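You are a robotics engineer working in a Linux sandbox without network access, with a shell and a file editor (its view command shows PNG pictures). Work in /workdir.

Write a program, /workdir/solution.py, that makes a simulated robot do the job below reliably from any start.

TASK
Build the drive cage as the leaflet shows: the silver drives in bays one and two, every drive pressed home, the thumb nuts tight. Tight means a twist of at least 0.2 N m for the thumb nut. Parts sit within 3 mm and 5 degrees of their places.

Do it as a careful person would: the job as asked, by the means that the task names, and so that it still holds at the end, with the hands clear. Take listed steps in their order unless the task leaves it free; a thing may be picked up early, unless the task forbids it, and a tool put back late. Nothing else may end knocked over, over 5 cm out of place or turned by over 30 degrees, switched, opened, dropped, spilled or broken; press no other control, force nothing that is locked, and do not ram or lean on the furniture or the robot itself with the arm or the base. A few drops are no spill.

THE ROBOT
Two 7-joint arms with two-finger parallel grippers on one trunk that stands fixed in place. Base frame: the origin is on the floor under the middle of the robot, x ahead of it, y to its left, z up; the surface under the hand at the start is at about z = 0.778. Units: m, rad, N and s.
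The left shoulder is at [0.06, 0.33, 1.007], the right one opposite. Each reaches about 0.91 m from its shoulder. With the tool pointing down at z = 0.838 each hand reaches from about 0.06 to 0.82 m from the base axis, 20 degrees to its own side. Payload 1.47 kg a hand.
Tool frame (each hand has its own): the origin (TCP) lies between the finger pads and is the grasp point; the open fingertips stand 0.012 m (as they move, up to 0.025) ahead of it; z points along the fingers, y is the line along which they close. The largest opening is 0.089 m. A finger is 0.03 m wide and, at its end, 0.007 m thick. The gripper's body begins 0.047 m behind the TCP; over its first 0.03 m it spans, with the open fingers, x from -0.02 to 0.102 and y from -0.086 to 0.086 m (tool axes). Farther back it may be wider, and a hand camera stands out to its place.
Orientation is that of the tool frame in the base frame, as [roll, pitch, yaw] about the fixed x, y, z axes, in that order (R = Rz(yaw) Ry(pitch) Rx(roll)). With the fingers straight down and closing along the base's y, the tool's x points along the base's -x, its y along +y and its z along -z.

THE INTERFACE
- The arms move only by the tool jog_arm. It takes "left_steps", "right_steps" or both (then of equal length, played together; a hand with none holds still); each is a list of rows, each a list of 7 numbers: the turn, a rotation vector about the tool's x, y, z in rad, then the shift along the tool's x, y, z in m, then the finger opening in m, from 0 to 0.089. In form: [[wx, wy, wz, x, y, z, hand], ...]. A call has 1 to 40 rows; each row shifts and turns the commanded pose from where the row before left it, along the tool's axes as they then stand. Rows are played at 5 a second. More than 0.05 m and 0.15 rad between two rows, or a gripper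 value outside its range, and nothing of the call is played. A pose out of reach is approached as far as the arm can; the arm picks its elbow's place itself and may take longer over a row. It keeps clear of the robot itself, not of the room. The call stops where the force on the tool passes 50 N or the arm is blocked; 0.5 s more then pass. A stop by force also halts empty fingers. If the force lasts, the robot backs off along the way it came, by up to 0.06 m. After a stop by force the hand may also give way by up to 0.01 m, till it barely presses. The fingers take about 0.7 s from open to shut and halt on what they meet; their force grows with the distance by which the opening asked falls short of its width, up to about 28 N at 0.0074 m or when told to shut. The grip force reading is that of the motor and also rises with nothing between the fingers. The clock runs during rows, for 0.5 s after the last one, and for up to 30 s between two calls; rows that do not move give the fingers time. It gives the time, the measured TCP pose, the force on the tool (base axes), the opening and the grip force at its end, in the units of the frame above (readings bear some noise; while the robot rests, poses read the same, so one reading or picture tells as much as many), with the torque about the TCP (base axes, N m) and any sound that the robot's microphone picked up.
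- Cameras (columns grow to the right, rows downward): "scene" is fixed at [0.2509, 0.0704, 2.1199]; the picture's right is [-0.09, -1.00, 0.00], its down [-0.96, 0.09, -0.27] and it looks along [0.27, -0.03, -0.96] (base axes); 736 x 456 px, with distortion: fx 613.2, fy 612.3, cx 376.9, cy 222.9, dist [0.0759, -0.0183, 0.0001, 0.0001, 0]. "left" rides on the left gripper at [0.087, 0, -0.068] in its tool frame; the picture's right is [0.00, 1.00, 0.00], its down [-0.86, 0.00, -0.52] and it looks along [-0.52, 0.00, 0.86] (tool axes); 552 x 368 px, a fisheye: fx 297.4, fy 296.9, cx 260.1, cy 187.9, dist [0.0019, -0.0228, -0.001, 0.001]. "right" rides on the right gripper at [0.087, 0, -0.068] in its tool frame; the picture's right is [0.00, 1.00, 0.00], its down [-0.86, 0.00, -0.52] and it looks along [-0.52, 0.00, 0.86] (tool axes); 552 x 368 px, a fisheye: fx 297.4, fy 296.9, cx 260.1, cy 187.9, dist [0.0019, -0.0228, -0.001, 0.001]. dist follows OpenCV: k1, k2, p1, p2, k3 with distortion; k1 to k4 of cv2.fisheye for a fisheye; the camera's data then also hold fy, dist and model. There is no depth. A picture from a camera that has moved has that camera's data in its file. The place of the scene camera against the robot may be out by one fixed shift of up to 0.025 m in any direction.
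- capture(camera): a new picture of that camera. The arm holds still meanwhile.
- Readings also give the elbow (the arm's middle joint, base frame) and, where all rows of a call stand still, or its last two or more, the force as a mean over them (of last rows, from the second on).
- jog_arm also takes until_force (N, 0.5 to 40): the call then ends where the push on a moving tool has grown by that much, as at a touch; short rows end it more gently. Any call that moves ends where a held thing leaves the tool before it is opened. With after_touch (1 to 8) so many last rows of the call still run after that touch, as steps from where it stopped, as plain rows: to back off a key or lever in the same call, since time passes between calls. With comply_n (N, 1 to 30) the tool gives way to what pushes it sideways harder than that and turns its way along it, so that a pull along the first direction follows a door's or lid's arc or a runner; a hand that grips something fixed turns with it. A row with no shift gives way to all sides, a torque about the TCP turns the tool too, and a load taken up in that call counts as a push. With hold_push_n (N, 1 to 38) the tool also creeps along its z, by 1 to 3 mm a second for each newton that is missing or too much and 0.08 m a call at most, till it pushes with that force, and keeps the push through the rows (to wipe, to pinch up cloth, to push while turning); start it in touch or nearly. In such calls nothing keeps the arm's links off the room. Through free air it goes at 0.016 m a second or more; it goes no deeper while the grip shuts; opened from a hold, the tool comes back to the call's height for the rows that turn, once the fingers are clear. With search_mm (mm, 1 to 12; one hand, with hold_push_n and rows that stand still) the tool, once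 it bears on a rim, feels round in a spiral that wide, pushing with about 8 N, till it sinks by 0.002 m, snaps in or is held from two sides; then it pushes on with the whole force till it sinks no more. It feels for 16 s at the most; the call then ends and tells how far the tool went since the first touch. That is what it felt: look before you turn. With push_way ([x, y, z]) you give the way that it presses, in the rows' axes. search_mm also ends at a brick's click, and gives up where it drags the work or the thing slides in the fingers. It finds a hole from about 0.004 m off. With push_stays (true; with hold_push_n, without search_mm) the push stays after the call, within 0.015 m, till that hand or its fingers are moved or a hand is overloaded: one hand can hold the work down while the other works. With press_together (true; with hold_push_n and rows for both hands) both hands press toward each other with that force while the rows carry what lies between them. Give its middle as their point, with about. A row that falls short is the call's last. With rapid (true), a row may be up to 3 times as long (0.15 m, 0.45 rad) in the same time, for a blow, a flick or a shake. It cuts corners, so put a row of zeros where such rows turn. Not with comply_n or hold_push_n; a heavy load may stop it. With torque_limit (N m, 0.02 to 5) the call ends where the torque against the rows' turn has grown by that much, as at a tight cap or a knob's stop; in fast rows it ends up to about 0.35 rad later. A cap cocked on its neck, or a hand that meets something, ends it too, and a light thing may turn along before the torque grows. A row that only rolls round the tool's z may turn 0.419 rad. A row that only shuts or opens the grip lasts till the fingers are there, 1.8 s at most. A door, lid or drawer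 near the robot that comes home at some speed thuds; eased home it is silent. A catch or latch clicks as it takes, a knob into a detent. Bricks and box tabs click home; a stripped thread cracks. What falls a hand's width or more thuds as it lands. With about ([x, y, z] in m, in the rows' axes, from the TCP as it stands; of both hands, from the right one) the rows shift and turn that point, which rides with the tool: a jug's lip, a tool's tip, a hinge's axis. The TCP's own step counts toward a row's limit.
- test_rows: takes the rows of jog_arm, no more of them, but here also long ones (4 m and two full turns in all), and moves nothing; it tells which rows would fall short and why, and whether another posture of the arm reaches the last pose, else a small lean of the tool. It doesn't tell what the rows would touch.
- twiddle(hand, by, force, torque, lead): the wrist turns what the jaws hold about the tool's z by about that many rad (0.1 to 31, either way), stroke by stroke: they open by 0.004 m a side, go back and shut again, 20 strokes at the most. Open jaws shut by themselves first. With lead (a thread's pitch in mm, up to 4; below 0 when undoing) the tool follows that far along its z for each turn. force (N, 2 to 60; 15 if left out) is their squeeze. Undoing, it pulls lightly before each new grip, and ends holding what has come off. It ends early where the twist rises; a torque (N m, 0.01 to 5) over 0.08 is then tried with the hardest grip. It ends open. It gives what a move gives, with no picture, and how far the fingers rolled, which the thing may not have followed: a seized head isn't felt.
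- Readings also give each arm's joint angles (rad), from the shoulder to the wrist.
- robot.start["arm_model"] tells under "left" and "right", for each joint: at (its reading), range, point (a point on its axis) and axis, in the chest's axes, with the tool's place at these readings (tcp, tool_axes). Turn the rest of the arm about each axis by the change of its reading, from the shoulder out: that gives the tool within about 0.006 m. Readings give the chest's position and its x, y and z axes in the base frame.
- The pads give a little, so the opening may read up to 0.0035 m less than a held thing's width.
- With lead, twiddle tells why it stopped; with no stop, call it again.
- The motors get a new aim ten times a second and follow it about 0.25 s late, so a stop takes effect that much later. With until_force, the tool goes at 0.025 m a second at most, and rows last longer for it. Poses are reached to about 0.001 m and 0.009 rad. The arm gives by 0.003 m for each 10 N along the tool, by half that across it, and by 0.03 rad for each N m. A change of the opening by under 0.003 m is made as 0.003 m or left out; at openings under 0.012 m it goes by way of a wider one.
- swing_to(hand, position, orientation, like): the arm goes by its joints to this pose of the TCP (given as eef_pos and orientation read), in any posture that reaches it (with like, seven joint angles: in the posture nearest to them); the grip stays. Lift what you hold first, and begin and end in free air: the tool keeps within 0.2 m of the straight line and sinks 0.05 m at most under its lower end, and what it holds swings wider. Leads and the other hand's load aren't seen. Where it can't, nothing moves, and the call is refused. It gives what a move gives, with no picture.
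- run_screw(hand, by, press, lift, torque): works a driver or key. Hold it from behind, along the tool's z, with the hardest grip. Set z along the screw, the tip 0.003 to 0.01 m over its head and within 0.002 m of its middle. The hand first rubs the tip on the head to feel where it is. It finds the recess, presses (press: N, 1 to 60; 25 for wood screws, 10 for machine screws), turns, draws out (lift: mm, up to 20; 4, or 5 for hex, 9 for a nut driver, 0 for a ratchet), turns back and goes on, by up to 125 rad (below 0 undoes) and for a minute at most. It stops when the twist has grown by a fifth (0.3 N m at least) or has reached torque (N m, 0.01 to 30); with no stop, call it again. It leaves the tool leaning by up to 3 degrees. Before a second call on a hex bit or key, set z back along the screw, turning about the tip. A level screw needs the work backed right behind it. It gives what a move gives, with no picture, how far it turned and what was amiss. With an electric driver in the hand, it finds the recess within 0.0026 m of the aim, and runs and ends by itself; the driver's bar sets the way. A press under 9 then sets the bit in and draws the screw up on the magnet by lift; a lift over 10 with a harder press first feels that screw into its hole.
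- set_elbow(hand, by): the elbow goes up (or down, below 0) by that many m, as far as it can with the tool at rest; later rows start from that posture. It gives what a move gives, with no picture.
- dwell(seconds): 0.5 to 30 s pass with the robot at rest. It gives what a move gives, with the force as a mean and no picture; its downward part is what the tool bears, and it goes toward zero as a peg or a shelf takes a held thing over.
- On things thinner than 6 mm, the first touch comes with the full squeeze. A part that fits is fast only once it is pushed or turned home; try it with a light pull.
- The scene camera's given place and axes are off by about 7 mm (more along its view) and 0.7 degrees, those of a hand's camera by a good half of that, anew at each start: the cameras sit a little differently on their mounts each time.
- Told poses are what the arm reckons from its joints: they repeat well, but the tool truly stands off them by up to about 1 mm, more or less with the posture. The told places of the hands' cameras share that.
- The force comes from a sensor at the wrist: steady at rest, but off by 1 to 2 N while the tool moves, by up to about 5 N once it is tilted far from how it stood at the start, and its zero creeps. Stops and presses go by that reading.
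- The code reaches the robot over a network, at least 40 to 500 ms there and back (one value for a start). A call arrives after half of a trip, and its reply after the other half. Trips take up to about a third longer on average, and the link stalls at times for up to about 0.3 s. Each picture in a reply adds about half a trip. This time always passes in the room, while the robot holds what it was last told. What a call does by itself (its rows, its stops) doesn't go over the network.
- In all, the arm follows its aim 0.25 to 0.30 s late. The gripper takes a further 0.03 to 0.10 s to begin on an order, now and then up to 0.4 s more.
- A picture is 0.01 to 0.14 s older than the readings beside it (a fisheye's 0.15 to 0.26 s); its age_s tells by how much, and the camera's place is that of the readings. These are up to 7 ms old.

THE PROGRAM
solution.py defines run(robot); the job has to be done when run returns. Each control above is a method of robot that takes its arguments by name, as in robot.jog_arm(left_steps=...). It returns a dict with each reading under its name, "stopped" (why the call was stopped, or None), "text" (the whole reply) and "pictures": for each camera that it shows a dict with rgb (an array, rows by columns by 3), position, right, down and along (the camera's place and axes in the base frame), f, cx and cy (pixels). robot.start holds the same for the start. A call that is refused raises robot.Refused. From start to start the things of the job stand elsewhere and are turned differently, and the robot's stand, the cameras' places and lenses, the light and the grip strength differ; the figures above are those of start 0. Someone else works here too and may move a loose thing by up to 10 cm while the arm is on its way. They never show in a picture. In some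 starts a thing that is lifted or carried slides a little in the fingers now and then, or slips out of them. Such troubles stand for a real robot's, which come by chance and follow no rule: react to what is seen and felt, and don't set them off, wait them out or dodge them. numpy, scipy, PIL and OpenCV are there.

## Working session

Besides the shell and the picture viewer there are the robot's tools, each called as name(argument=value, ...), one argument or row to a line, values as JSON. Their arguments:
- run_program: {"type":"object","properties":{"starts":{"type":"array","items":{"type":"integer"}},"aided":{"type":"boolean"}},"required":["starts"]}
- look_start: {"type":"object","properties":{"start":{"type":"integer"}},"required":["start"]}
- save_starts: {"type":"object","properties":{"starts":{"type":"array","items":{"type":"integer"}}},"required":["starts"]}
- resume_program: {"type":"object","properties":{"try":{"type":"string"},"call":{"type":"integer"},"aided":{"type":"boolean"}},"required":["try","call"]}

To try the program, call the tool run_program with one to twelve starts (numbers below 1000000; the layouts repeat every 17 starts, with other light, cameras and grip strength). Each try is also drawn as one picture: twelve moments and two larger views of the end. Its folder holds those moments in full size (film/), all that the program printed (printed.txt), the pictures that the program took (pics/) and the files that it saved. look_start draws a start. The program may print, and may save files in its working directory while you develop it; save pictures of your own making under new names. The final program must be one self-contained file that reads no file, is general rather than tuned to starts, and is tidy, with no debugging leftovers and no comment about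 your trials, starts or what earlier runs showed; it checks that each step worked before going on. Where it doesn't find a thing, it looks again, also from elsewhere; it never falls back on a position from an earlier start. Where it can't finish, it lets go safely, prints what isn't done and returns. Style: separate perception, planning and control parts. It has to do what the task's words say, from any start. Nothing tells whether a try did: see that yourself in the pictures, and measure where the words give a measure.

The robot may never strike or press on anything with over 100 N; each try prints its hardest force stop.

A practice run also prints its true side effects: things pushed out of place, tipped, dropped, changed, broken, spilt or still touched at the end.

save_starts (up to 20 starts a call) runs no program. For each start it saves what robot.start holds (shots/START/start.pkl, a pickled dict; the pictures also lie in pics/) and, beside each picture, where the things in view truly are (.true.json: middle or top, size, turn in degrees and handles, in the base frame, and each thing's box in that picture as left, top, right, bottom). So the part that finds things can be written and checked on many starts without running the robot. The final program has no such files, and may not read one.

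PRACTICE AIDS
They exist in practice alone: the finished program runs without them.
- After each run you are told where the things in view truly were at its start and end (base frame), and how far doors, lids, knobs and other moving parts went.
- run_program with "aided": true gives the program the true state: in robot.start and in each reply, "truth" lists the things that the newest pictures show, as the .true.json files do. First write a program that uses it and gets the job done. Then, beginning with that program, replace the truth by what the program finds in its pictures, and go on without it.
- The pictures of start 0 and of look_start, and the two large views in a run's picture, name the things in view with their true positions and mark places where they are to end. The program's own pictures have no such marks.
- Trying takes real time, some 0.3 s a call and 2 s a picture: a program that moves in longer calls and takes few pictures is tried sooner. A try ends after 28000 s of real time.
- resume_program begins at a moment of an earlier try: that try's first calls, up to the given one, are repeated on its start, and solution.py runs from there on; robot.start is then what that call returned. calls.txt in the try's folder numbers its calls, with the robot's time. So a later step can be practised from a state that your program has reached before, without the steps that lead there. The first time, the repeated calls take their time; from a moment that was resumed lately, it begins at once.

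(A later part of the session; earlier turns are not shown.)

```bash
cd /workdir && sed -n 420,900p solution.py
```

```text
    shape, tip = Shape(2.5), fingertip(opening)
    for side in (-1, 1):
        inner, outer = side * opening / 2, side * (opening / 2 + 6.8)
        shape.line((-12, inner, tip), (12, inner, tip), X)
        shape.line((-15, inner, tip - 3), (-15, inner, tip - 28), X)
        shape.line((14.5, inner + 2 * side, tip - 0.3), (14.5, outer - side, tip - 0.3), X)
        shape.line((15, outer, tip - 2), (15, outer, tip - 12), X)
    return shape


def hand_boxes(opening):
    """The gripper with its camera and wrist, in the tool frame."""
    tip, knuckle = fingertip(opening), np.interp(opening, (0, 20, 50, 89), (50, 61, 74, 86))
    spans = [((-24, 31), (-50, 50), (-80, -45)), ((-38, 38), (-50, 50), (-150, -70)),
             ((-58, -33), (-25, 25), (-122, -78)), ((74, 111), (-16, 16), (-104, -60)),
             ((37, 90), (-16, 16), (-135, -85)), ((-42, 42), (-42, 42), (-295, -150))]
    for side in (-1, 1):
        inner = side * opening / 2
        spans += [((-15, 15), (inner, inner + 7 * side), (tip - 7, tip)),
                  ((-15, 15), (inner, inner + 12 * side), (tip - 40, tip - 7)),
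                  ((-15, 15), (inner, inner + 24 * side), (tip - 60, tip - 36)),
                  ((-13, 13), (inner, side * knuckle), (-85, tip - 52))]
    return Boxes.spanning(*spans)


HALF_TURN = turn(Z, 180)


class Grip:
    """Where the tool sits on a part, and how thick the part is between the fingers."""

    def __init__(self, pose, width, play=12, shallow=False):
        self.pose, self.width, self.shallow = pose, width, shallow
        self.opening = min(width + play, 89)


class Kind:
    """A sort of part: its shape, the turns that leave it the same, and how it is held and fitted.

    Heights are those of its underside over the table: at entry it first meets the cage, and
    once down to engaged it is guided. It is pressed home at a point on its top, with a force in N.
    """

    def __init__(self, shape, symmetries, grip, entry=0, engaged=0, press=None, force=0, leans=(0, -15, 15, -28, 28)):
        self.shape, self.symmetries, self.grip, self.leans = shape, symmetries, grip, leans
        self.entry, self.engaged, self.press, self.force = entry, engaged, press, force


# A nut stands on its collar, lies on its top, or stands on its rim.
NUT_STANCES = [shift(), shift(z=14) @ turn(X, 180),
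               *[shift(z=12.6) @ spin @ turn(X, 90) @ shift(z=-9) for spin in spins(12)]]

# Slanting grips on a nut that lies on its top or on its rim, which leave room to get it upright.
NUT_SLANTS = [Grip(shift(z=13) @ turn(Y, 45) @ shift(15, 0, -fingertip(25)), 25),
              Grip(shift(0.5, 0, 9) @ turn(Y, 135) @ shift(z=-fingertip(25)), 25)]

DRIVE = Kind(drive_shape(), spins(360), Grip(tool_pose((0, 0, 105), 90), 14.8), 116, 90, (0, 0, 100), 30)
KINDS = {
    "floor": Kind(floor_shape(), spins(360), None),
    "backplane": Kind(backplane_shape(), spins(360), Grip(tool_pose((0, -8, 29), 90), 3.2), 16, 14, (0, -2, 10), 18),
    "wall": Kind(wall_shape(), spins(360), Grip(tool_pose((0, 2.7, 88)), 7.2), 130, 110, (0, 1.4, 110), 8),
    "divider": Kind(divider_shape(), spins(180), Grip(tool_pose((0, 0, 84), 90), 2.9), 116, 88, (0, 0, 80), 5),
    "silver drive": DRIVE,
    "black drive": DRIVE,
    "cover": Kind(cover_shape(), spins(180), Grip(tool_pose((0, 0, 31)), 11.5), 130, 125, (0, 0, 29.5), 10),
    "nut": Kind(nut_shape(), spins(30), Grip(tool_pose((0, 0, 27)), 25), 130, 127),
}

MARKINGS = {KINDS["wall"].shape: wall_markings(), DRIVE.shape: drive_markings()}

# The leaflet's steps: each part with its place in the frame of the cage's floor.
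LEAFLET = [
    ("backplane", shift(z=10)),
    ("wall", shift(0, 42, 6) @ HALF_TURN),
    ("wall", shift(0, -42, 6)),
    *[("divider", shift(x, 0, 20)) for x in GROOVES],
    *[("silver drive", shift(x, 0, 15)) for x in BAYS[:2]],
    *[("black drive", shift(x, 0, 15)) for x in BAYS[2:]],
    ("cover", shift(z=116)),
    *[("nut", shift(x, y, 119)) for x, y in RODS],
]

# The racks are fixed to the table: its near right and far left corners, from the middle of the dividers' rack.
TABLE_CORNERS = np.array([(-311, -865), (500, 333)])

# The racks: their sizes, and what stands in their slots.
RACKS = {
    "wall rack": ((166, 88, 24), "wall", [shift(0, -26, 4), shift(0, 26, 4) @ HALF_TURN]),
    "divider rack": ((212, 94, 24), "divider", [shift(36 * slot - 90, 0, 4) for slot in range(6)]),
    "drive rack": ((226, 92, 29), "black drive", [shift(46 * slot - 92, 0, 4) for slot in range(5)]),
}


# ----------------------------------------------------------------------------
# Perception: fitting the models' edges to pictures of the hand cameras
# ----------------------------------------------------------------------------

FIXED = np.zeros(6)
FLAT = np.array([10, 10, 0, 0, 0, 0.2])
FREE = np.array([10, 10, 10, 0.2, 0.2, 0.2])
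ARM_ERROR = np.array([0.3, 0.3, 0.3, 0.001, 0.001, 0.001])
MOUNT_ERROR = np.array([4, 4, 4, 0.008, 0.008, 0.008])


class Thing:
    """A shape at a pose: in the base frame, or in the tool frame of the hand that holds it."""

    def __init__(self, name, shape, pose, holder=None):
        self.name, self.shape, self.pose, self.holder = name, shape, pose, holder

    def at(self, pose):
        return Thing(self.name, self.shape, pose, self.holder)

    def hull(self):
        return self.shape.hull.moved(self.pose)

    def top(self):
        return self.hull().corners()[..., 2].max()

    def pose_in(self, view):
        return self.pose if self.holder is None else view.tools[self.holder] @ self.pose


def picture_pose(picture):
    axes = np.array([picture["right"], picture["down"], picture["along"]]).T
    position = np.array(picture["position"]) * 1000 - TABLE_HEIGHT * Z
    return make_pose(Rotation.from_matrix(axes).as_matrix(), position)


class Camera:
    """A fisheye camera on a hand. Its pose is the mount in the tool frame: as told, till it is calibrated."""

    def __init__(self, side, picture, tool):
        self.side = side
        self.focal = np.array([picture["f"], picture["fy"]])
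        self.centre = np.array([picture["cx"], picture["cy"]])
        self.distortion = np.r_[1, picture["dist"]][::-1]
        self.size = np.array(picture["rgb"].shape[1::-1])
        self.pose = inverse(tool) @ picture_pose(picture)
        pixels = np.stack(np.meshgrid(*(np.arange(n) for n in self.size)), -1)
        offsets = (pixels - self.centre) / self.focal
        angles = np.linspace(0, 1.3, 200)
        angle = np.interp(np.linalg.norm(offsets, axis=2), self.bent(angles), angles)[..., None]
        rays = np.concatenate([unit(offsets) * np.sin(angle), np.cos(angle)], axis=2)
        self.coarse_rays = rays[2::4, 2::4]
        self.pixel_axes = [unit(np.gradient(rays, axis=axis)).astype(np.float32) for axis in (1, 0)]

    def bent(self, angle):
        return angle * np.polyval(self.distortion, angle * angle)

    def project(self, points):
        radius = np.hypot(points[..., 0], points[..., 1]) + 1e-9
        scale = self.bent(np.minimum(np.arctan2(radius, points[..., 2]), 1.3)) / radius
        return points[..., :2] * scale[..., None] * self.focal + self.centre

    def shows(self, pixels, border=4):
        column, row = np.moveaxis(pixels, -1, 0)
        width, height = self.size - 1 - border
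        inside = (column >= border) & (row >= border) & (column <= width) & (row <= height)
        return inside & ((column - self.centre[0]) ** 2 + (row - self.centre[1]) ** 2 < self.focal[0] ** 2)


def sample(image, pixels):
    rows = np.asarray(pixels, np.float32).reshape(len(pixels), -1, 2)
    values = cv2.remap(image, rows, None, cv2.INTER_LINEAR, borderMode=cv2.BORDER_REPLICATE)
    return values.reshape(np.shape(pixels)[:-1] + image.shape[2:])


def pairs_of(first, second):
    """The six distinct products of a symmetric form in two vectors."""
    i, j = [0, 1, 2, 0, 0, 1], [0, 1, 2, 1, 2, 2]
    return first[..., i] * second[..., j]


class View:
    """A picture with where the hands were. Its pose is that of the hand that took it."""

    def __init__(self, camera, picture, tools, hands):
        self.camera, self.hands = camera, hands
        self.pose, self.other_tools = tools[camera.side], dict(tools)
        colours = cv2.GaussianBlur((picture["rgb"].astype(np.float32) / 255) ** 0.75, (0, 0), 0.7)
        across, down = (cv2.Sobel(colours, -1, dx, 1 - dx) / 8 for dx in (1, 0))
        self.image = colours.mean(2)
        self.tensor = np.stack([(across * across).sum(2), (across * down).sum(2), (down * down).sum(2)], 2)
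        self.noise = 6 * np.median(self.tensor[..., 0] + self.tensor[..., 2]) + 2e-5
        self.heeded = np.ones(self.image.shape, np.uint8)

    @property
    def tools(self):
        return {**self.other_tools, self.camera.side: self.pose}

    @property
    def eye(self):
        return self.pose @ self.camera.pose

    def project(self, points):
        return self.camera.project(apply(inverse(self.eye), points))

    def screens(self, things):
        """The boxes that may hide something in this view."""
        return sum((thing.shape.boxes.moved(thing.pose_in(self)) for thing in things), self.hands).grown(1.0)

    def visible(self, thing, screens):
        pose, eye = thing.pose_in(self), self.eye[:3, 3]
        points, _, seen = thing.shape.outline(pose, eye)
        seen &= self.camera.shows(self.project(points))
        if not len(thing.shape.boxes.poses):
            return seen
        screens = screens + thing.shape.boxes.moved(pose).grown(-0.3)
        seen[seen] = ~screens.hide(eye, points[seen] + 0.8 * unit(eye - points[seen]))
        return seen

    def clear_of_hands(self):
        rays = self.camera.coarse_rays
        hidden = self.hands.grown(2.0).hide(self.eye[:3, 3], apply(self.eye, 400 * rays))
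        mask = (~hidden).reshape(rays.shape[:2]).astype(np.uint8)
        return cv2.resize(mask, tuple(self.camera.size.tolist()), interpolation=cv2.INTER_NEAREST) > 0

    def without(self, known):
        """The same view, but blind to the edges of known things."""
        view = copy.copy(self)
        view.heeded = self.heeded.copy()
        for _, thing, seen in sightings([self], known, ()):
            points, tangents, _ = thing.shape.outline(thing.pose_in(self), self.eye[:3, 3])
            ends = points[seen, None] + np.array([[-3], [3]]) * tangents[seen, None]
            cv2.polylines(view.heeded, self.project(ends).round().astype(np.int32), False, 0, 2)
        return view

    def edge_field(self, blur):
        """Per pixel, a quadratic form that tells how well a direction in space fits the edge there."""
        xx, xy, yy = np.moveaxis(self.tensor, 2, 0)
        share = cv2.erode(self.heeded, np.ones((3, 3))) / (cv2.dilate(xx + yy, np.ones((5, 5))) + self.noise)
        gain = np.hypot(1, blur / 0.8)
        cosine, sine = (gain * cv2.GaussianBlur(part * share, (0, 0), blur)[..., None] for part in (xx - yy, 2 * xy))
        limit = np.maximum(1, np.hypot(cosine, sine))
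        right, down = (axes @ self.eye[:3, :3].T.astype(np.float32) for axes in self.camera.pixel_axes)
        form = (cosine * (pairs_of(down, down) - pairs_of(right, right))
                - sine * (pairs_of(right, down) + pairs_of(down, right)))
        return (form / limit * np.float32([1, 1, 1, 2, 2, 2])).astype(np.float16)

    def match(self, points, tangents, reach):
        """Looks for the edge nearest to each sample, within so many pixels.

        Gives its offset in pixels, its strength from 0 to 1, and how the sample's own
        offset grows with a shift in space.
        """
        sideways = unit(np.cross(points - self.eye[:3, 3], tangents))
        pixel, ahead, beside = self.project(points + 0.1 * np.array([0 * points, tangents, sideways]))
        along = unit(ahead - pixel)
        normal = along[:, ::-1] * [1, -1]
        steps = np.arange(-np.ceil(2 * reach) - 1, np.ceil(2 * reach) + 2) / 2
        profile = pixel[:, None] + steps[:, None] * normal[:, None]
        tensor = sum(sample(self.tensor, profile + k * along[:, None]) for k in (-1.2, 0, 1.2)) / 3
        nx, ny = normal.T[..., None]
        energy = tensor[..., 0] * nx * nx + 2 * tensor[..., 1] * nx * ny + tensor[..., 2] * ny * ny
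        clean = np.maximum(energy - 2 * (tensor[..., 0] + tensor[..., 2] - energy), 0)[:, 1:-1]
        size = np.sqrt(np.maximum(energy, 0))
        before, middle, after = size[:, :-2], size[:, 1:-1], size[:, 2:]
        strength = clean / (clean + self.noise) * ((middle >= before) & (middle > after))
        strength *= sample(self.heeded, profile[:, 1:-1])
        merit = strength * middle ** 0.3 * np.exp(-(steps[1:-1] / reach) ** 2)
        best = np.arange(len(points)), merit.argmax(1)
        fraction = (after - before)[best] / np.maximum(2 * (2 * middle - before - after)[best], 1e-9)
        offset = steps[1:-1][best[1]] + np.clip(fraction, -0.5, 0.5) / 2
        return offset, strength[best], sideways * ((beside - pixel) * normal).sum(1, keepdims=True) / 0.1


def sightings(views, things, others):
    """For each view and thing, the edge samples that nothing hides."""
    found = []
    for view, thing in itertools.product(views, things):
        seen = view.visible(thing, view.screens(t for t in (*things, *others) if t is not thing))
        if seen.any():
            found.append((view, thing, seen))
    return found


def measure(view, thing, seen, reach):
    points, tangents, _ = thing.shape.outline(thing.pose_in(view), view.eye[:3, 3])
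    return (points[seen], *view.match(points[seen], tangents[seen], reach))


def refine(views, freedoms, others=(), reaches=(5, 4, 3, 2, 2)):
    """Moves things, and views and cameras too if listed, till the edges agree with the pictures.

    freedoms gives for each how far it may be from its present pose, along and about its own axes.
    """
    things = [item for item in freedoms if isinstance(item, Thing)]
    columns = {item: 6 * index + np.arange(6) for index, item in enumerate(freedoms)}
    starts = {item: item.pose for item in freedoms}
    stiffness = 1 / np.maximum(np.concatenate(list(freedoms.values())), 1e-6) ** 2
    for index, reach in enumerate(reaches):
        if index % 3 == 0:
            seen_samples = sightings(views, things, others)
        matrix = np.diag(stiffness)
        vector = stiffness * np.concatenate([difference(item.pose, starts[item]) for item in freedoms])
        for view, thing, seen in seen_samples:
            points, offset, strength, gradient = measure(view, thing, seen, reach)
            frames = [(thing, thing.pose_in(view), 1), (view.camera, view.eye, -1)]
            if thing.holder != view.camera.side:
                frames.append((view, view.pose, -1))
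            frames = [frame for frame in frames if frame[0] in columns]
            slopes = []
            for _, pose, sign in frames:
                local = sign * gradient @ pose[:3, :3]
                slopes += [local, np.cross(apply(inverse(pose), points), local)]
            slopes = np.hstack(slopes)
            weights = strength / (1 + (offset / (0.3 * reach)) ** 2)
            used = np.concatenate([columns[frame[0]] for frame in frames])
            matrix[np.ix_(used, used)] += slopes.T * weights @ slopes
            vector[used] += slopes.T @ (weights * offset)
        change = np.linalg.solve(matrix, vector)
        for item in freedoms:
            item.pose = item.pose @ nudge(change[columns[item]])


def edge_scores(views, thing, others):
    """How well the pictures bear out each of a thing's visible edge samples, from 0 to 1."""
    scores = [np.zeros(0)]
    for view, _, seen in sightings(views, [thing], others):
        _, offset, strength, _ = measure(view, thing, seen, 2)
        scores.append(strength * np.exp(-(offset / 1.2) ** 2))
    return np.concatenate(scores)


def support(views, thing, others=(), doubt=3):
    """The share of a thing's visible edges that the pictures bear out, with so many more counted as not seen."""
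    scores = edge_scores(views, thing, others)
    return scores.sum() / (len(scores) + doubt)


class EdgeGrid:
    """The edges that several views agree on, gathered in cells over a part of the table."""

    def __init__(self, views, low, high, step=3.0):
        self.views, self.step, self.layers = views, step, {}
        self.cells = np.stack(np.meshgrid(*(np.arange(a, b, step) for a, b in zip(low, high)), indexing="ij"), -1)
        self.fields = []
        for view in views:
            pixels_per_mm = view.camera.focal[0] / np.clip(1.15 * view.eye[2, 3], 150, 400)
            self.fields.append((view.edge_field(0.55 * step * pixels_per_mm), view.clear_of_hands()))

    def layer(self, index):
        if index not in self.layers:
            points = np.insert(self.cells.reshape(-1, 2), 2, index * self.step, axis=1)
            total, count = np.zeros((len(points), 6), np.float32), np.zeros((len(points), 1), np.float32)
            for view, (field, clear) in zip(self.views, self.fields):
                pixels = view.project(points)
                shown = np.flatnonzero(view.camera.shows(pixels))
                columns, rows = pixels[shown].round().astype(int).T
                free = clear[rows, columns]
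                total[shown[free]] += field[rows[free], columns[free]]
                count[shown[free]] += 1
            self.layers[index] = np.ascontiguousarray((total / (count + 0.5)).T)
        return self.layers[index]

    def scores(self, shape, pose):
        """How well the shape fits in each cell, with the pose's rotation and height."""
        seen = 0
        for way in itertools.product((-150, 150), (-150, 150), (300,)):
            points, tangents, facing = shape.outline(pose, pose[:3, 3] + way)
            seen = seen + facing / 4
        used = np.flatnonzero(seen * (points[:, 2] > -1.5))
        used = used[np.linspace(0, len(used) - 1, min(len(used), 130)).astype(int)]
        cells = (points[used] / self.step).round().astype(int)
        forms = (pairs_of(tangents[used], tangents[used]) * seen[used, None]).astype(np.float32)
        size, border = self.cells.shape[:2], np.abs(cells[:, :2]).max()
        total = np.zeros(np.add(size, 2 * border), np.float32)
        for (i, j, k), form in zip(cells, forms):
            total[border - i:, border - j:][:size[0], :size[1]] += (form @ self.layer(k)).reshape(size)
        return total[border:border + size[0], border:border + size[1]] / seen[used].sum()

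    def candidates(self, shape, poses, allowed, peaks, count):
        """So many of the best fitting places for the poses as are allowed, no two of them alike."""
        ranked, places = [], []
        for pose in poses:
            scores = self.scores(shape, pose)
            for _ in range(peaks):
                i, j = np.unravel_index(scores.argmax(), scores.shape)
                ranked.append((-scores[i, j], shift(*self.cells[i, j]) @ pose))
                scores[max(i - 3, 0):i + 4, max(j - 3, 0):j + 4] = -1
        for pose in by_cost(ranked):
            if len(places) < count and allowed(pose) and not any(is_near(pose, other, 8, 13) for other in places):
                places.append(pose)
        return places


def best_find(finds):
    """The best of some finds, each a pose with its support."""
    return max(finds, key=lambda find: find[1])


def best_fit(views, thing, poses, others, freedom=FLAT, doubt=3, allowed=lambda pose: True):
    """Refines the thing from each of the poses, and gives the best find."""
    finds = [(thing.pose, 0.0)]
    for pose in poses:
        trial = thing.at(pose)
        refine(views, {trial: freedom}, others, (6, 4, 3, 2))
        if (thing.holder or trial.hull().corners()[..., 2].min() > -4) and allowed(trial.pose):
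            finds.append((trial.pose, support(views, trial, others, doubt)))
    return best_find(finds)


def calibrate_on_fingers(views, opening):
    """Finds roughly where a camera sits on its hand, from the open fingers in its pictures."""
    camera = views[0].camera
    fingers = Thing("fingers", finger_shape(opening), np.eye(4), camera.side)
    points, tangents, _ = fingers.shape.outline(np.eye(4), camera.pose[:3, 3])
    shifts = np.array(list(itertools.product(np.arange(-18, 18.1, 1.5), repeat=3)))
    pixels = camera.project(apply(inverse(camera.pose), points - shifts[:, None]))
    columns, rows = np.moveaxis(np.clip(pixels.round(), 0, camera.size - 1).astype(int), 2, 0)
    scores = 0
    for view in views:
        turned = tangents @ view.pose[:3, :3].T
        scores = scores + (view.edge_field(2.0)[rows, columns] * pairs_of(turned, turned)).sum((1, 2))
    camera.pose = shift(*shifts[np.argmax(scores)]) @ camera.pose
    refine(views, {fingers: FIXED, camera: MOUNT_ERROR * [1, 1, 1, 0.1, 0.1, 0.1]})
    return fingers


# ----------------------------------------------------------------------------
# Perception: finding the things on the table
# ----------------------------------------------------------------------------

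WORK_AREA = np.array([(200, -640), (920, 560)])
SLIDES = (0, 4, -4, 8, 12, 16)


def besides(things, *left_out):
    return [thing for thing in things if thing not in left_out]


def face_values(views, thing, points, normal, others, image_of, squarely=0.6):
    """What the pictures hold at some points of a thing's face, wherever they are seen squarely enough."""
    values = []
    for view in views:
        pose, eye = thing.pose_in(view), view.eye[:3, 3]
        spots = apply(pose, points)
        pixels = view.project(spots)
        seen = view.camera.shows(pixels) & (unit(eye - spots) @ pose[:3, :3] @ normal > squarely)
        seen &= ~view.screens(others).hide(eye, spots)
        values.extend(sample(image_of(view), pixels)[seen])
    return np.array(values)


def brightness(views, drive, others):
    """How light a drive's top is, beside its label."""
    points = [(x, y, 100) for x in (-2, 2) for y in (12, 18, 24)]
    values = face_values(views, drive, points, Z, others, lambda view: view.image / np.median(view.image))
    return np.median(values) if len(values) else 0.0


def end_contrast(views, drive, others):
    """How plainly a drive shows its light top label and its dark connector, each beside two plain stretches."""
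    total = 0.0
    for view, (height, face, least) in itertools.product(views, ((100, Z, 0.05), (0, -Z, 0.25))):
        stretches = range(-24, -9, 3), range(10, 25, 3), np.arange(28, 34) * face[2]
        strips = [face_values([view], drive, list(itertools.product((-1.5, 1.5), stretch, [height])), face, others,
                              lambda view: view.image, 0.3) for stretch in stretches]
        if min(map(len, strips)) > 5:
            patch, *plain = (face[2] * np.log(strip.mean() + 0.02) for strip in strips)
            total += np.clip(patch - max(plain) - least, 0, 0.3)
    return total


def lettering(views, floor, others):
    """How much print there is where the floor has its bay numbers, over that between them."""
    amounts = []
    for offset in (0, 10):
        points = [(x + offset + dx, y, 4.8) for x in BAYS for dx in (-1.5, 0, 1.5) for y in (-54, -52.5, -51)]
        values = face_values(views, floor, points, Z, others, lambda view: view.tensor[..., 0] + view.tensor[..., 2])
        amounts.append(np.sqrt(values).mean() if len(values) else 1.0)
    return amounts[0] / amounts[1]


def evidence(views, thing, others):
    """How much speaks for a thing lying this way round: edges and markings that show count for it, the rest against."""
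    if thing.name == "floor":
        return lettering(views, thing, others)
    marked = thing.shape.joined(MARKINGS.get(thing.shape, Shape()), np.eye(4))
    amount = (edge_scores(views, Thing(thing.name, marked, thing.pose, thing.holder), others) - 0.28).sum()
```

```bash
cd /workdir && sed -n 900,1380p solution.py
```

```text
    amount = (edge_scores(views, Thing(thing.name, marked, thing.pose, thing.holder), others) - 0.28).sum()
    return amount + (200 * end_contrast(views, thing, others) if thing.shape is DRIVE.shape else 0)


def right_way_round(views, thing, ways, others, freedom, expected=None):
    """Of poses with the same outline, the one borne out best; one like the expected has the benefit of doubt."""
    def merit(pose):
        amount = evidence(views, thing.at(pose), others)
        return amount + (0.3 * abs(amount) if expected is not None and apart(pose, expected)[1] < 40 else 0)

    fits = [best_fit(views, thing, [way], others, freedom) for way in ways]
    return max((pose for pose, score in fits if score > 0), key=merit, default=ways[0])


def filled_rack(name):
    size, part, slots = RACKS[name]
    shape = rack_shape(*size)
    for slot in slots:
        shape = shape.joined(KINDS[part].shape, slot)
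    return shape


def empty_rack(name):
    size, part, slots = RACKS[name]
    shape, foot = rack_shape(*size), KINDS[part].shape.hull.corners().max((0, 1)) + 0.7
    for slot in slots:
        shape.mark(at_height(slot, size[2])[:3, 3], foot[0] * X, foot[1] * Y, Z)
    return shape


def table_corners(things):
    return next((thing.pose[:2, 3] + TABLE_CORNERS for thing in things if thing.name == "divider rack"), WORK_AREA)


def search_area(things, area=WORK_AREA):
    """As much of an area as is on the table, and clear of the table's own edges."""
    return np.clip(np.clip(area, *WORK_AREA), *table_corners(things) + [[15], [-15]])


def hull_of(things):
    return sum((thing.hull() for thing in things if thing.holder is None), Boxes())


class Survey:
    """Finds everything on the table in pictures from many sides, and calibrates the cameras on it."""

    LARGE = [*RACKS, "floor", "cover"]
    ALL = [*LARGE, "backplane", "leaflet"] + 4 * ["nut"]

    def __init__(self, views, opening):
        self.views, self.things = views, []
        cameras = {view.camera for view in views}
        hands = [calibrate_on_fingers([view for view in views if view.camera is camera], opening) for camera in cameras]
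        self.search(self.LARGE, 0.28)
        refine(views, {**{thing: FLAT for thing in self.things}, **{fingers: FIXED for fingers in hands},
                       **{camera: MOUNT_ERROR for camera in cameras}, **{view: ARM_ERROR for view in views}},
               reaches=(5, 4, 3, 2, 2, 2))
        self.things = [thing for thing in self.things if support(views, thing, besides(self.things, thing)) > 0.4]
        self.search(self.ALL, 0.38)

    def missing(self, names=ALL):
        return list((Counter(names) - Counter(thing.name for thing in self.things)).elements())

    @staticmethod
    def as_laid_out(name):
        """A thing's shape before the work begins, and the ways in which it may stand then."""
        if name in RACKS:
            return filled_rack(name), spins(5, 180)
        if name == "leaflet":
            return leaflet_shape(), [turn(Z, yaw) for yaw in range(-130, -49, 2)]
        if name == "backplane":
            return KINDS[name].shape, [raised(spin, 10) for spin in spins(5)]
        return KINDS[name].shape, spins(360) if name == "nut" else spins(4, 180)

    def search(self, names, needed):
        grid = EdgeGrid([view.without(self.things) for view in self.views], *search_area(self.things))
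        for name in self.missing(names):
            shape, poses = self.as_laid_out(name)
            thing, taken = Thing(name, shape, np.eye(4)), hull_of(self.things)
            places = grid.candidates(shape, poses, lambda pose: shape.boxes.moved(pose).gap(taken) > -5,
                                     30 if name == "nut" else 2, 5)
            thing.pose, score = best_fit(self.views, thing, places, self.things)
            if score > needed:
                self.things.append(thing)

    def itemised(self):
        """The things one by one, each the right way round, with the drives told apart."""
        things = []
        for thing in self.things:
            if thing.name in RACKS:
                _, name, slots = RACKS[thing.name]
                things += [Thing(name, KINDS[name].shape, thing.pose @ slot) for slot in slots]
                thing = Thing(thing.name, empty_rack(thing.name), thing.pose)
            elif thing.name == "backplane":
                things.append(Thing("stand", stand_shape(), at_height(thing.pose, 0)))
            things.append(thing)
        for thing in things:
            if thing.name in ("floor", "backplane", "wall", "black drive"):
                ways = [thing.pose, thing.pose @ HALF_TURN]
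                thing.pose = right_way_round(self.views, thing, ways, besides(things, thing), FLAT)
        drives = [thing for thing in things if thing.name == "black drive"]
        for drive in sorted(drives, key=lambda drive: brightness(self.views, drive, besides(things, drive)))[3:]:
            drive.name = "silver drive"
        return things


def grounded(shape, pose, height=0.0):
    """The pose moved up or down till the shape's lowest corner is at that height."""
    return raised(pose, height - shape.hull.moved(pose).corners()[..., 2].min())


def stances(shape, tilts, heights, step):
    """Poses in which a shape rests on a face or leans on an edge, but for a half turn about its own upright."""
    rotations = []
    for tilt, flip in itertools.product(tilts, (np.eye(4), turn(X, 180))):
        for rotation in (turn(X, tilt) @ flip, turn(Y, tilt) @ flip, turn(X, 90) @ turn(Z, tilt) @ flip):
            if not any(np.allclose(rotation[2], other[2], atol=1e-3) for other in rotations):
                rotations.append(rotation)
    poses = [grounded(shape, rotation, height) for rotation in rotations for height in heights]
    return [spin @ pose for pose in poses for spin in spins(step, 180)]


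def turned_in_place(shape, pose, angles):
    """The poses that turns about each axis through the shape's middle make of a pose."""
    middle = shift(*shape.middle())
    return [pose @ middle @ turn(axis, angle) @ inverse(middle) for axis in (X, Y, Z) for angle in angles]


def in_own_axes(freedom, pose):
    return (freedom.reshape(2, 3) @ np.abs(pose[:3, :3])).ravel()


def levelled(shape, pose):
    """The nearest pose in which the shape has a face square on the table."""
    axis = pose[:3, np.abs(pose[2, :3]).argmax()]
    middle = shift(*apply(pose, shape.middle()))
    tipping = turn(unit(np.cross(axis, Z) * np.sign(axis[2])), np.degrees(np.arccos(min(abs(axis[2]), 1))))
    return grounded(shape, middle @ tipping @ inverse(middle) @ pose)


class Search:
    """Looks for a lost thing among the others, however it stands, lies or leans.

    The hints are poses that are tried first. Edges that the other things account for are no support here.
    """

    FAINT, SURE = 0.18, 0.42

    def __init__(self, views, thing, others, hints):
        self.views = [view.without(others) for view in views]
        self.thing, self.others, self.hints = thing, others, hints
        self.shape, self.taken, self.barred = thing.shape, hull_of(others), Boxes()
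        for other in others:
            if other.name not in RACKS or KINDS[RACKS[other.name][1]].shape is not thing.shape:
                self.barred += hull_of([other]).grown(15 if other.name == "leaflet" else 0)

    def is_possible(self, pose):
        """Whether the thing would rest on something, and reach into nothing but its rack or a hinted guide.

        The leaflet is given a wide berth, since its pictures may look like parts.
        """
        hull, middle = self.shape.hull.moved(pose), self.shape.middle()
        if min(hull.corners()[..., 2].min(), hull.gap(self.taken, 7)) > 6:
            return False
        return self.shape.boxes.moved(pose).gap(self.barred, 0) > -7 or any(
            np.linalg.norm(apply(pose - hint, middle)) < 10 and abs(pose[:3, 2] @ hint[:3, 2]) > 0.97
            for hint in self.hints)

    def fit(self, poses, freedom=FREE):
        """The best possible find near any of the poses."""
        doubt = len(self.views) * len(self.shape.samples) / 30
        return best_fit(self.views, self.thing, poses, self.others, freedom, doubt, self.is_possible)

    def polished(self, poses):
        """The same, bettered by small turns, half turns, and steps of about one bay, for as long as they help."""
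        pose, score = self.fit(poses)
        while score > 0.1:
            steps = [pose @ spin @ shift(*19 * way[:3, 0]) for spin in spins(180) for way in spins(90)]
            better, better_score = self.fit(turned_in_place(self.shape, pose, (-12, -5, 5, 12, 180)) + steps)
            if better_score < score + 0.005:
                break
            pose, score = better, better_score
        return pose, score

    def ways_to_lie(self):
        """Sets of poses to try everywhere, the plainest first."""
        near = self.taken.distances(np.r_[self.thing.pose[:2, 3], 60])[:, 0] < 120
        tops = self.taken.corners()[near, :, 2].max(1)
        tops = np.unique((tops[tops < 125] / 4).round()) * 4
        if self.thing.name == "nut":
            return [NUT_STANCES, [raised(pose, top) for pose in NUT_STANCES for top in tops]]
        sets = [stances(self.shape, (0, 90), [0], 5), stances(self.shape, np.arange(0, 180, 7.5), [0], 7.5),
                stances(self.shape, (0, 90), range(4, 130, 4), 7.5), stances(self.shape, range(0, 180, 10), tops, 10),
                stances(self.shape, range(0, 180, 15), range(10, 125, 8), 15)]
        if self.thing.name == "floor":
            return [[pose for pose in poses if tilt_of(pose) < 25] for poses in sets[:2]]
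        return sets

    def best(self, area):
        small = self.thing.name == "nut"
        grid = EdgeGrid(self.views, *area, 2.5 if small else 4.0)
        finds = [self.polished([self.thing.pose, *self.hints])]
        for poses in self.ways_to_lie():
            if finds[-1][1] > self.SURE:
                break
            finds.append(self.polished(grid.candidates(self.shape, poses, self.is_possible, 3, 25 if small else 12)))
        return best_find(finds)

    def settled(self, pose):
        """The pose made level on the table, if the pictures allow that."""
        level = levelled(self.shape, pose)
        level, level_score = self.fit([level], in_own_axes(FLAT, level))
        stands_free = self.shape.hull.moved(level).gap(self.taken) > 2 and apart(level, pose)[0] < 4
        return level if level_score > self.fit([pose])[1] - (0.1 if stands_free else 0.03) else pose


class Scene:
    """What is known to stand on the table. The cage is its floor joined with the parts fitted so far."""

    HELD = np.array([4, 0.3, 5, 0.0007, 0.08, 0.004])
    OFFERED = np.array([3, 2, 3, 0.03, 0.06, 0.03])
    SETTLED = np.array([2, 2, 0.5, 0.002, 0.002, 0.02])
    OTHER_ARM = np.array([1, 1, 1, 0.002, 0.002, 0.002])

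    def __init__(self, things):
        self.things, self.fitted = things, []
        self.cage = self.named("floor")[0]
        self.origins = {thing: thing.pose for thing in things}

    def named(self, name):
        return [thing for thing in self.things if thing.name == name]

    def others(self, *things):
        return besides(self.things, *things)

    def absorb(self, part, seat):
        self.things.remove(part)
        self.fitted.append((part.name, seat))
        self.cage.shape = self.cage.shape.joined(part.shape, seat)
        self.cage.pose = shift(*self.cage.pose[:2, 3]) @ turn(Z, yaw_of(self.cage.pose))

    def displacements(self, thing):
        """Poses that the cage may have been pushed to, or a held part may have slid and swung to."""
        if thing is self.cage:
            return [thing.pose @ shift(x, y) @ turn(Z, yaw)
                    for x, y, yaw in itertools.product(range(-12, 13, 6), range(-12, 13, 6), (-4, 0, 4))]
        return [shift(x) @ turn(Y, angle) @ shift(z=z) @ thing.pose
                for x, z, angle in itertools.product((0, -6, 6), SLIDES, (0, -8, 8, -16, 16)) if thing.holder]

    def confirm(self, views, thing):
        """Brings a thing's pose up to date, or raises Lost if it is not about where it was."""
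        freedom = in_own_axes(self.OFFERED if thing.holder else self.SETTLED, thing.pose)
        doubt = 25 if thing is self.cage else 3
        pose, score = best_fit(views, thing, [thing.pose], self.others(thing), freedom, doubt)
        if score < 0.4:
            poses = [thing.pose, *self.displacements(thing)]
            pose, score = best_fit(views, thing, poses, self.others(thing), freedom, doubt)
        if score < 0.3:
            raise Lost(thing, "is not where it was")
        thing.pose = pose

    def confirm_for_grasp(self, views, part):
        """The same from near by, where it also shows best which way round a loose nut or a drive is."""
        believed, others = part.pose, self.others(part)
        if part.name == "nut" and part.holder is None:
            over = grounded(part.shape, believed @ shift(z=18) @ turn(X, 180), part.hull().corners()[..., 2].min())
            part.pose = right_way_round(views, part, [believed, over], others, in_own_axes(self.SETTLED, believed))
        self.confirm(views, part)
        if part.shape is DRIVE.shape:
            part.pose = right_way_round(views, part, self.ways_round(part, part.pose), others, FIXED, believed)
        if apart(believed, part.pose)[1] > (7 if part.holder else 90):
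            raise Trouble(f"the {part.name} lies otherwise than was thought")

    def likely_poses(self, thing, seat):
        """What a lost thing may have fallen into: a vacant slot of its sort, or its guides in the cage."""
        poses, taken = [], [other.pose for other in self.others(thing) if other.shape is thing.shape]
        for owner, origin in self.origins.items():
            if (owner is thing or owner.shape is thing.shape) and all(apart(origin, pose)[0] > 10 for pose in taken):
                angles = (-22, -14, -6, 6, 14, 22) if apart(origin, thing.pose)[0] < 150 else ()
                leaning = [origin @ turn(axis, angle) for axis in (X, Y) for angle in angles]
                poses += [grounded(thing.shape, pose, origin[2, 3]) for pose in (origin, *leaning)]
        return poses + ([] if seat is None else self.heights_in(thing, seat))

    def ways_round(self, thing, pose):
        """The poses that a find may stand for. A cage with parts in it is not taken to have turned far."""
        if thing is self.cage:
            ways = sorted([pose, pose @ HALF_TURN], key=lambda way: apart(way, thing.pose)[1])
            return ways[:1] if self.fitted else ways
        return [pose] if thing.name == "nut" else [pose, *turned_in_place(thing.shape, pose, [180])]

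    def locate(self, views, thing, seat, area):
        """Moves a lost thing to where it fits best within an area, and tells how well it does."""
        if not views:
            return 0.0
        others = self.others(thing)
        if thing is not self.cage:
            with contextlib.suppress(Lost):
                self.confirm(views, self.cage)
        elif self.fitted:
            others = [other for other in others if hull_of([other]).gap(thing.hull()) > 0]
        search = Search(views, thing, others, self.likely_poses(thing, seat))
        pose, score = search.best(search_area(self.things, area))
        if score > Search.FAINT:
            expected = None if thing is self.cage else thing.pose
            pose = right_way_round(views, thing, self.ways_round(thing, pose), others, FREE, expected)
            thing.pose = search.settled(pose)
        return score

    def measure_held(self, views, part):
        """Finds how a held part sits in the fingers and lies to the cage, from its own and the other hand's view."""
        freedom = in_own_axes(self.HELD, part.pose)
        stage = {self.cage: self.SETTLED, **{view: self.OTHER_ARM for view in views[1:]}}
        self.confirm(views, self.cage)
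        refine(views, stage, self.others(self.cage), (4, 3, 3))
        pose, score = best_fit(views, part, [shift(z=z) @ part.pose for z in SLIDES], self.others(part), freedom)
        if score < 0.42:
            pose, score = best_fit(views, part, self.displacements(part), self.others(part), freedom)
        if score < 0.25:
            raise Trouble(f"the {part.name} is not made out in the hand")
        part.pose = pose
        refine(views, {part: freedom, **stage}, self.others(part, self.cage), (2, 2, 2))

    def heights_in(self, part, seat):
        """The poses that a part passes in its guides, from its seat upward."""
        heights = np.arange(seat[2, 3], KINDS[part.name].engaged + 3, 5)
        return [self.cage.pose @ at_height(seat, height) for height in heights]

    def is_in_guides(self, part, seat):
        kind = KINDS[part.name]
        relative = inverse(self.cage.pose @ seat) @ part.pose
        turned = min(apart(relative, symmetry)[1] for symmetry in kind.symmetries)
        straight = tilt_of(relative) < 8 if part.name == "nut" else turned < 4
        return (part.holder is None and straight and np.hypot(*relative[:2, 3]) < 3
                and seat[2, 3] + relative[2, 3] < kind.engaged + 1)

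    def find_in_guides(self, views, part, seat):
        """Finds how high a released part stands, or raises Lost if it is not in its guides."""
        self.confirm(views, self.cage)
        freedom = np.array([1, 1, 3, 0.01, 0.01, 0.01])
        pose, score = best_fit(views, part, self.heights_in(part, seat), self.others(part), freedom)
        if score < 0.3 or not self.is_in_guides(part.at(pose), seat):
            raise Lost(part, "is not in its guides")
        part.pose = pose


# ----------------------------------------------------------------------------
# Planning: reach, clearance and routes
# ----------------------------------------------------------------------------

class Kinematics:
    """An arm's joints, from the model that the robot gives, solved with the elbow upright."""

    MOVING = [0, 1, 3, 4, 5, 6]
    LEAN = 45

    def __init__(self, start, side):
        model = start["arm_model"][side]
        chest = np.array(start["chest position"]) * 1000 - TABLE_HEIGHT * Z
        self.zero, self.limits = np.array(model["at"]), np.array(model["range"])
        self.points, self.axes = np.array(model["point"]) * 1000 + chest, unit(np.array(model["axis"]))
        rotation = Rotation.from_matrix(np.array(model["tool_axes"]).T).as_matrix()
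        self.tool = make_pose(rotation, np.array(model["tcp"]) * 1000 + chest)

    def forward(self, joints):
        """The tool's pose, and a point and the direction of each joint's axis."""
        rotation, offset, points, axes = np.eye(3), np.zeros(3), [], []
        for point, axis, angle in zip(self.points, self.axes, joints - self.zero):
            points.append(rotation @ point + offset)
            axes.append(rotation @ axis)
            rotation = rotation @ rotation_of(axis * angle)
            offset = points[-1] - rotation @ point
        return make_pose(rotation, offset) @ self.tool, np.array(points), np.array(axes)

    def guess(self, pose):
        wrist = pose[:3, 3] - 247 * pose[:3, 2] - self.points[0]
        bend = np.interp(np.linalg.norm(wrist), (300, 550, 720), (2.7, 1.9, 0.8))
        lean = 1.6 - np.arcsin(unit(wrist)[2]) - 0.54 * bend
        joints = np.array([np.arctan2(wrist[1], wrist[0]) * np.sign(self.axes[0, 2]), lean, 0, bend, 0, 1.2, 0])
        for index, goal, moved in ((4, -pose[:3, 2], lambda tool: -tool[:3, 2]),
                                   (5, -pose[:3, 2], lambda tool: -tool[:3, 2]),
                                   (6, pose[:3, 0], lambda tool: tool[:3, 0])):
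            tool, _, axes = self.forward(joints)
            now, wanted = np.cross(axes[index], moved(tool)), np.cross(axes[index], goal)
            joints[index] += np.arctan2(np.cross(now, wanted) @ axes[index], now @ wanted)
        return joints

    def slopes(self, joints, pose):
        """How the tool moves with each joint, and how far it has to go to a pose."""
        tool, points, axes = self.forward(joints)
        error = np.r_[pose[:3, 3] - tool[:3, 3], 300 * cv2.Rodrigues(pose[:3, :3] @ tool[:3, :3].T)[0][:, 0]]
        return np.c_[np.cross(axes, tool[:3, 3] - points), 300 * axes], error

    def solve(self, pose, near=None):
        """The joints for a pose, or None where it lies out of easy reach."""
        joints = self.guess(pose) if near is None else near * [1, 1, 0, 1, 1, 1, 1]
        for _ in range(30):
            slopes, error = self.slopes(joints, pose)
            if np.linalg.norm(error) < 0.5:
                if near is None:
                    joints[[4, 6]] = (joints[[4, 6]] + np.pi) % (2 * np.pi) - np.pi
                return joints if self.ease(joints) > 0 else None
            slopes = slopes[self.MOVING]
            step = np.linalg.solve(slopes @ slopes.T + 30 * np.eye(6), slopes @ error)
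            joints[self.MOVING] += step * min(1, 0.5 / np.abs(step).max())
        return None

    def ease(self, joints):
        """How far the joints are from their limits and from a cramped or stretched posture, in rad."""
        return min((joints - self.limits[:, 0]).min() - 0.1, (self.limits[:, 1] - joints).min() - 0.1,
                   1.9 - abs(joints[0]), joints[1] + 1.1, joints[3] - 0.65, 2.95 - joints[3],
                   joints[5] - 0.2, 2.6 - joints[5])

    def strain(self, *postures):
        """How awkward it is to go through these joint angles."""
        turning = np.abs(np.diff([joints[6] for joints in postures])).sum()
        return (4 * max(0.5 - min(map(self.ease, postures)), 0) + 0.15 * turning
                + sum(0.1 * abs(joints[6]) + 2 * max(joints[0], 0) for joints in postures))

    def stray(self, joints):
        """How far the elbow leans aside or the shoulder is twisted, as a share of what routes allow for."""
        points = self.forward(joints)[1]
        lean = (points[3] - points[1]) @ unit(np.cross(Z, points[5] - points[1]))
        return max(abs(lean) / self.LEAN, abs(joints[2]))

    def upright_stretch(self, joints, route):
        """The first part of a route, till the elbow strays as the arm turns each joint as little as it can."""
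        for count, pose in enumerate(route):
            for _ in range(2):
                slopes, error = self.slopes(joints, pose)
                joints = joints + np.linalg.lstsq(slopes.T, error, rcond=1e-4)[0]
            if count > 1 and self.stray(joints) > 1:
                return route[:count]
        return route

    def links(self, joints):
        """Boxes round the upper arm, the forearm and the wrist."""
        points = self.forward(joints)[1]
        poses, halves = [], []
        for start, end, radius in ((points[1], points[3], 60), (points[3], points[5], 50), (points[5], points[6], 42)):
            along = unit(end - start)
            across = unit(np.cross(along, Z + 1e-3 * X))
            poses.append(make_pose(np.c_[along, across, np.cross(along, across)], (start + end) / 2))
            halves.append((np.linalg.norm(end - start) / 2 + 0.8 * radius, radius, radius))
        return Boxes(poses, halves)


def eased(count):
    """Fractions of a way that is begun and ended slowly."""
    steps = np.arange(1, count + 1) / count
    return steps * steps * (3 - 2 * steps)


def glide(start, end, stride=30.0):
    """Poses along the straight way from one pose to another, the first left out."""
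    change, (length, angle) = difference(start, end), apart(start, end)
    return [start @ nudge(change * part) for part in eased(int(1.5 * max(length / stride, angle / 7)) + 1)]


def creep(start, end, stride, degrees=3.0):
    """The same way in even steps."""
    change, (length, angle) = difference(start, end), apart(start, end)
    count = int(max(length / stride, angle / degrees)) + 1
    return [start @ nudge(change * step / count) for step in range(1, count + 1)]


class Space:
    """The room that one arm has, with a body on its wrist, between the obstacles."""

    def __init__(self, kinematics, body, obstacles, margin=8.0):
        self.kinematics, self.body, self.obstacles, self.margin = kinematics, body, obstacles, margin

    def gap(self, poses):
        return self.body.moved(poses).gap(self.obstacles, self.margin + 1)

    def joints(self, pose, near=None):
        """The joints for a pose, or None if the arm does not reach it or has no room there."""
        joints = self.kinematics.solve(pose, near)
        if joints is None or self.kinematics.links(joints).gap(self.obstacles, 11) < 10:
            return None
        return joints
```

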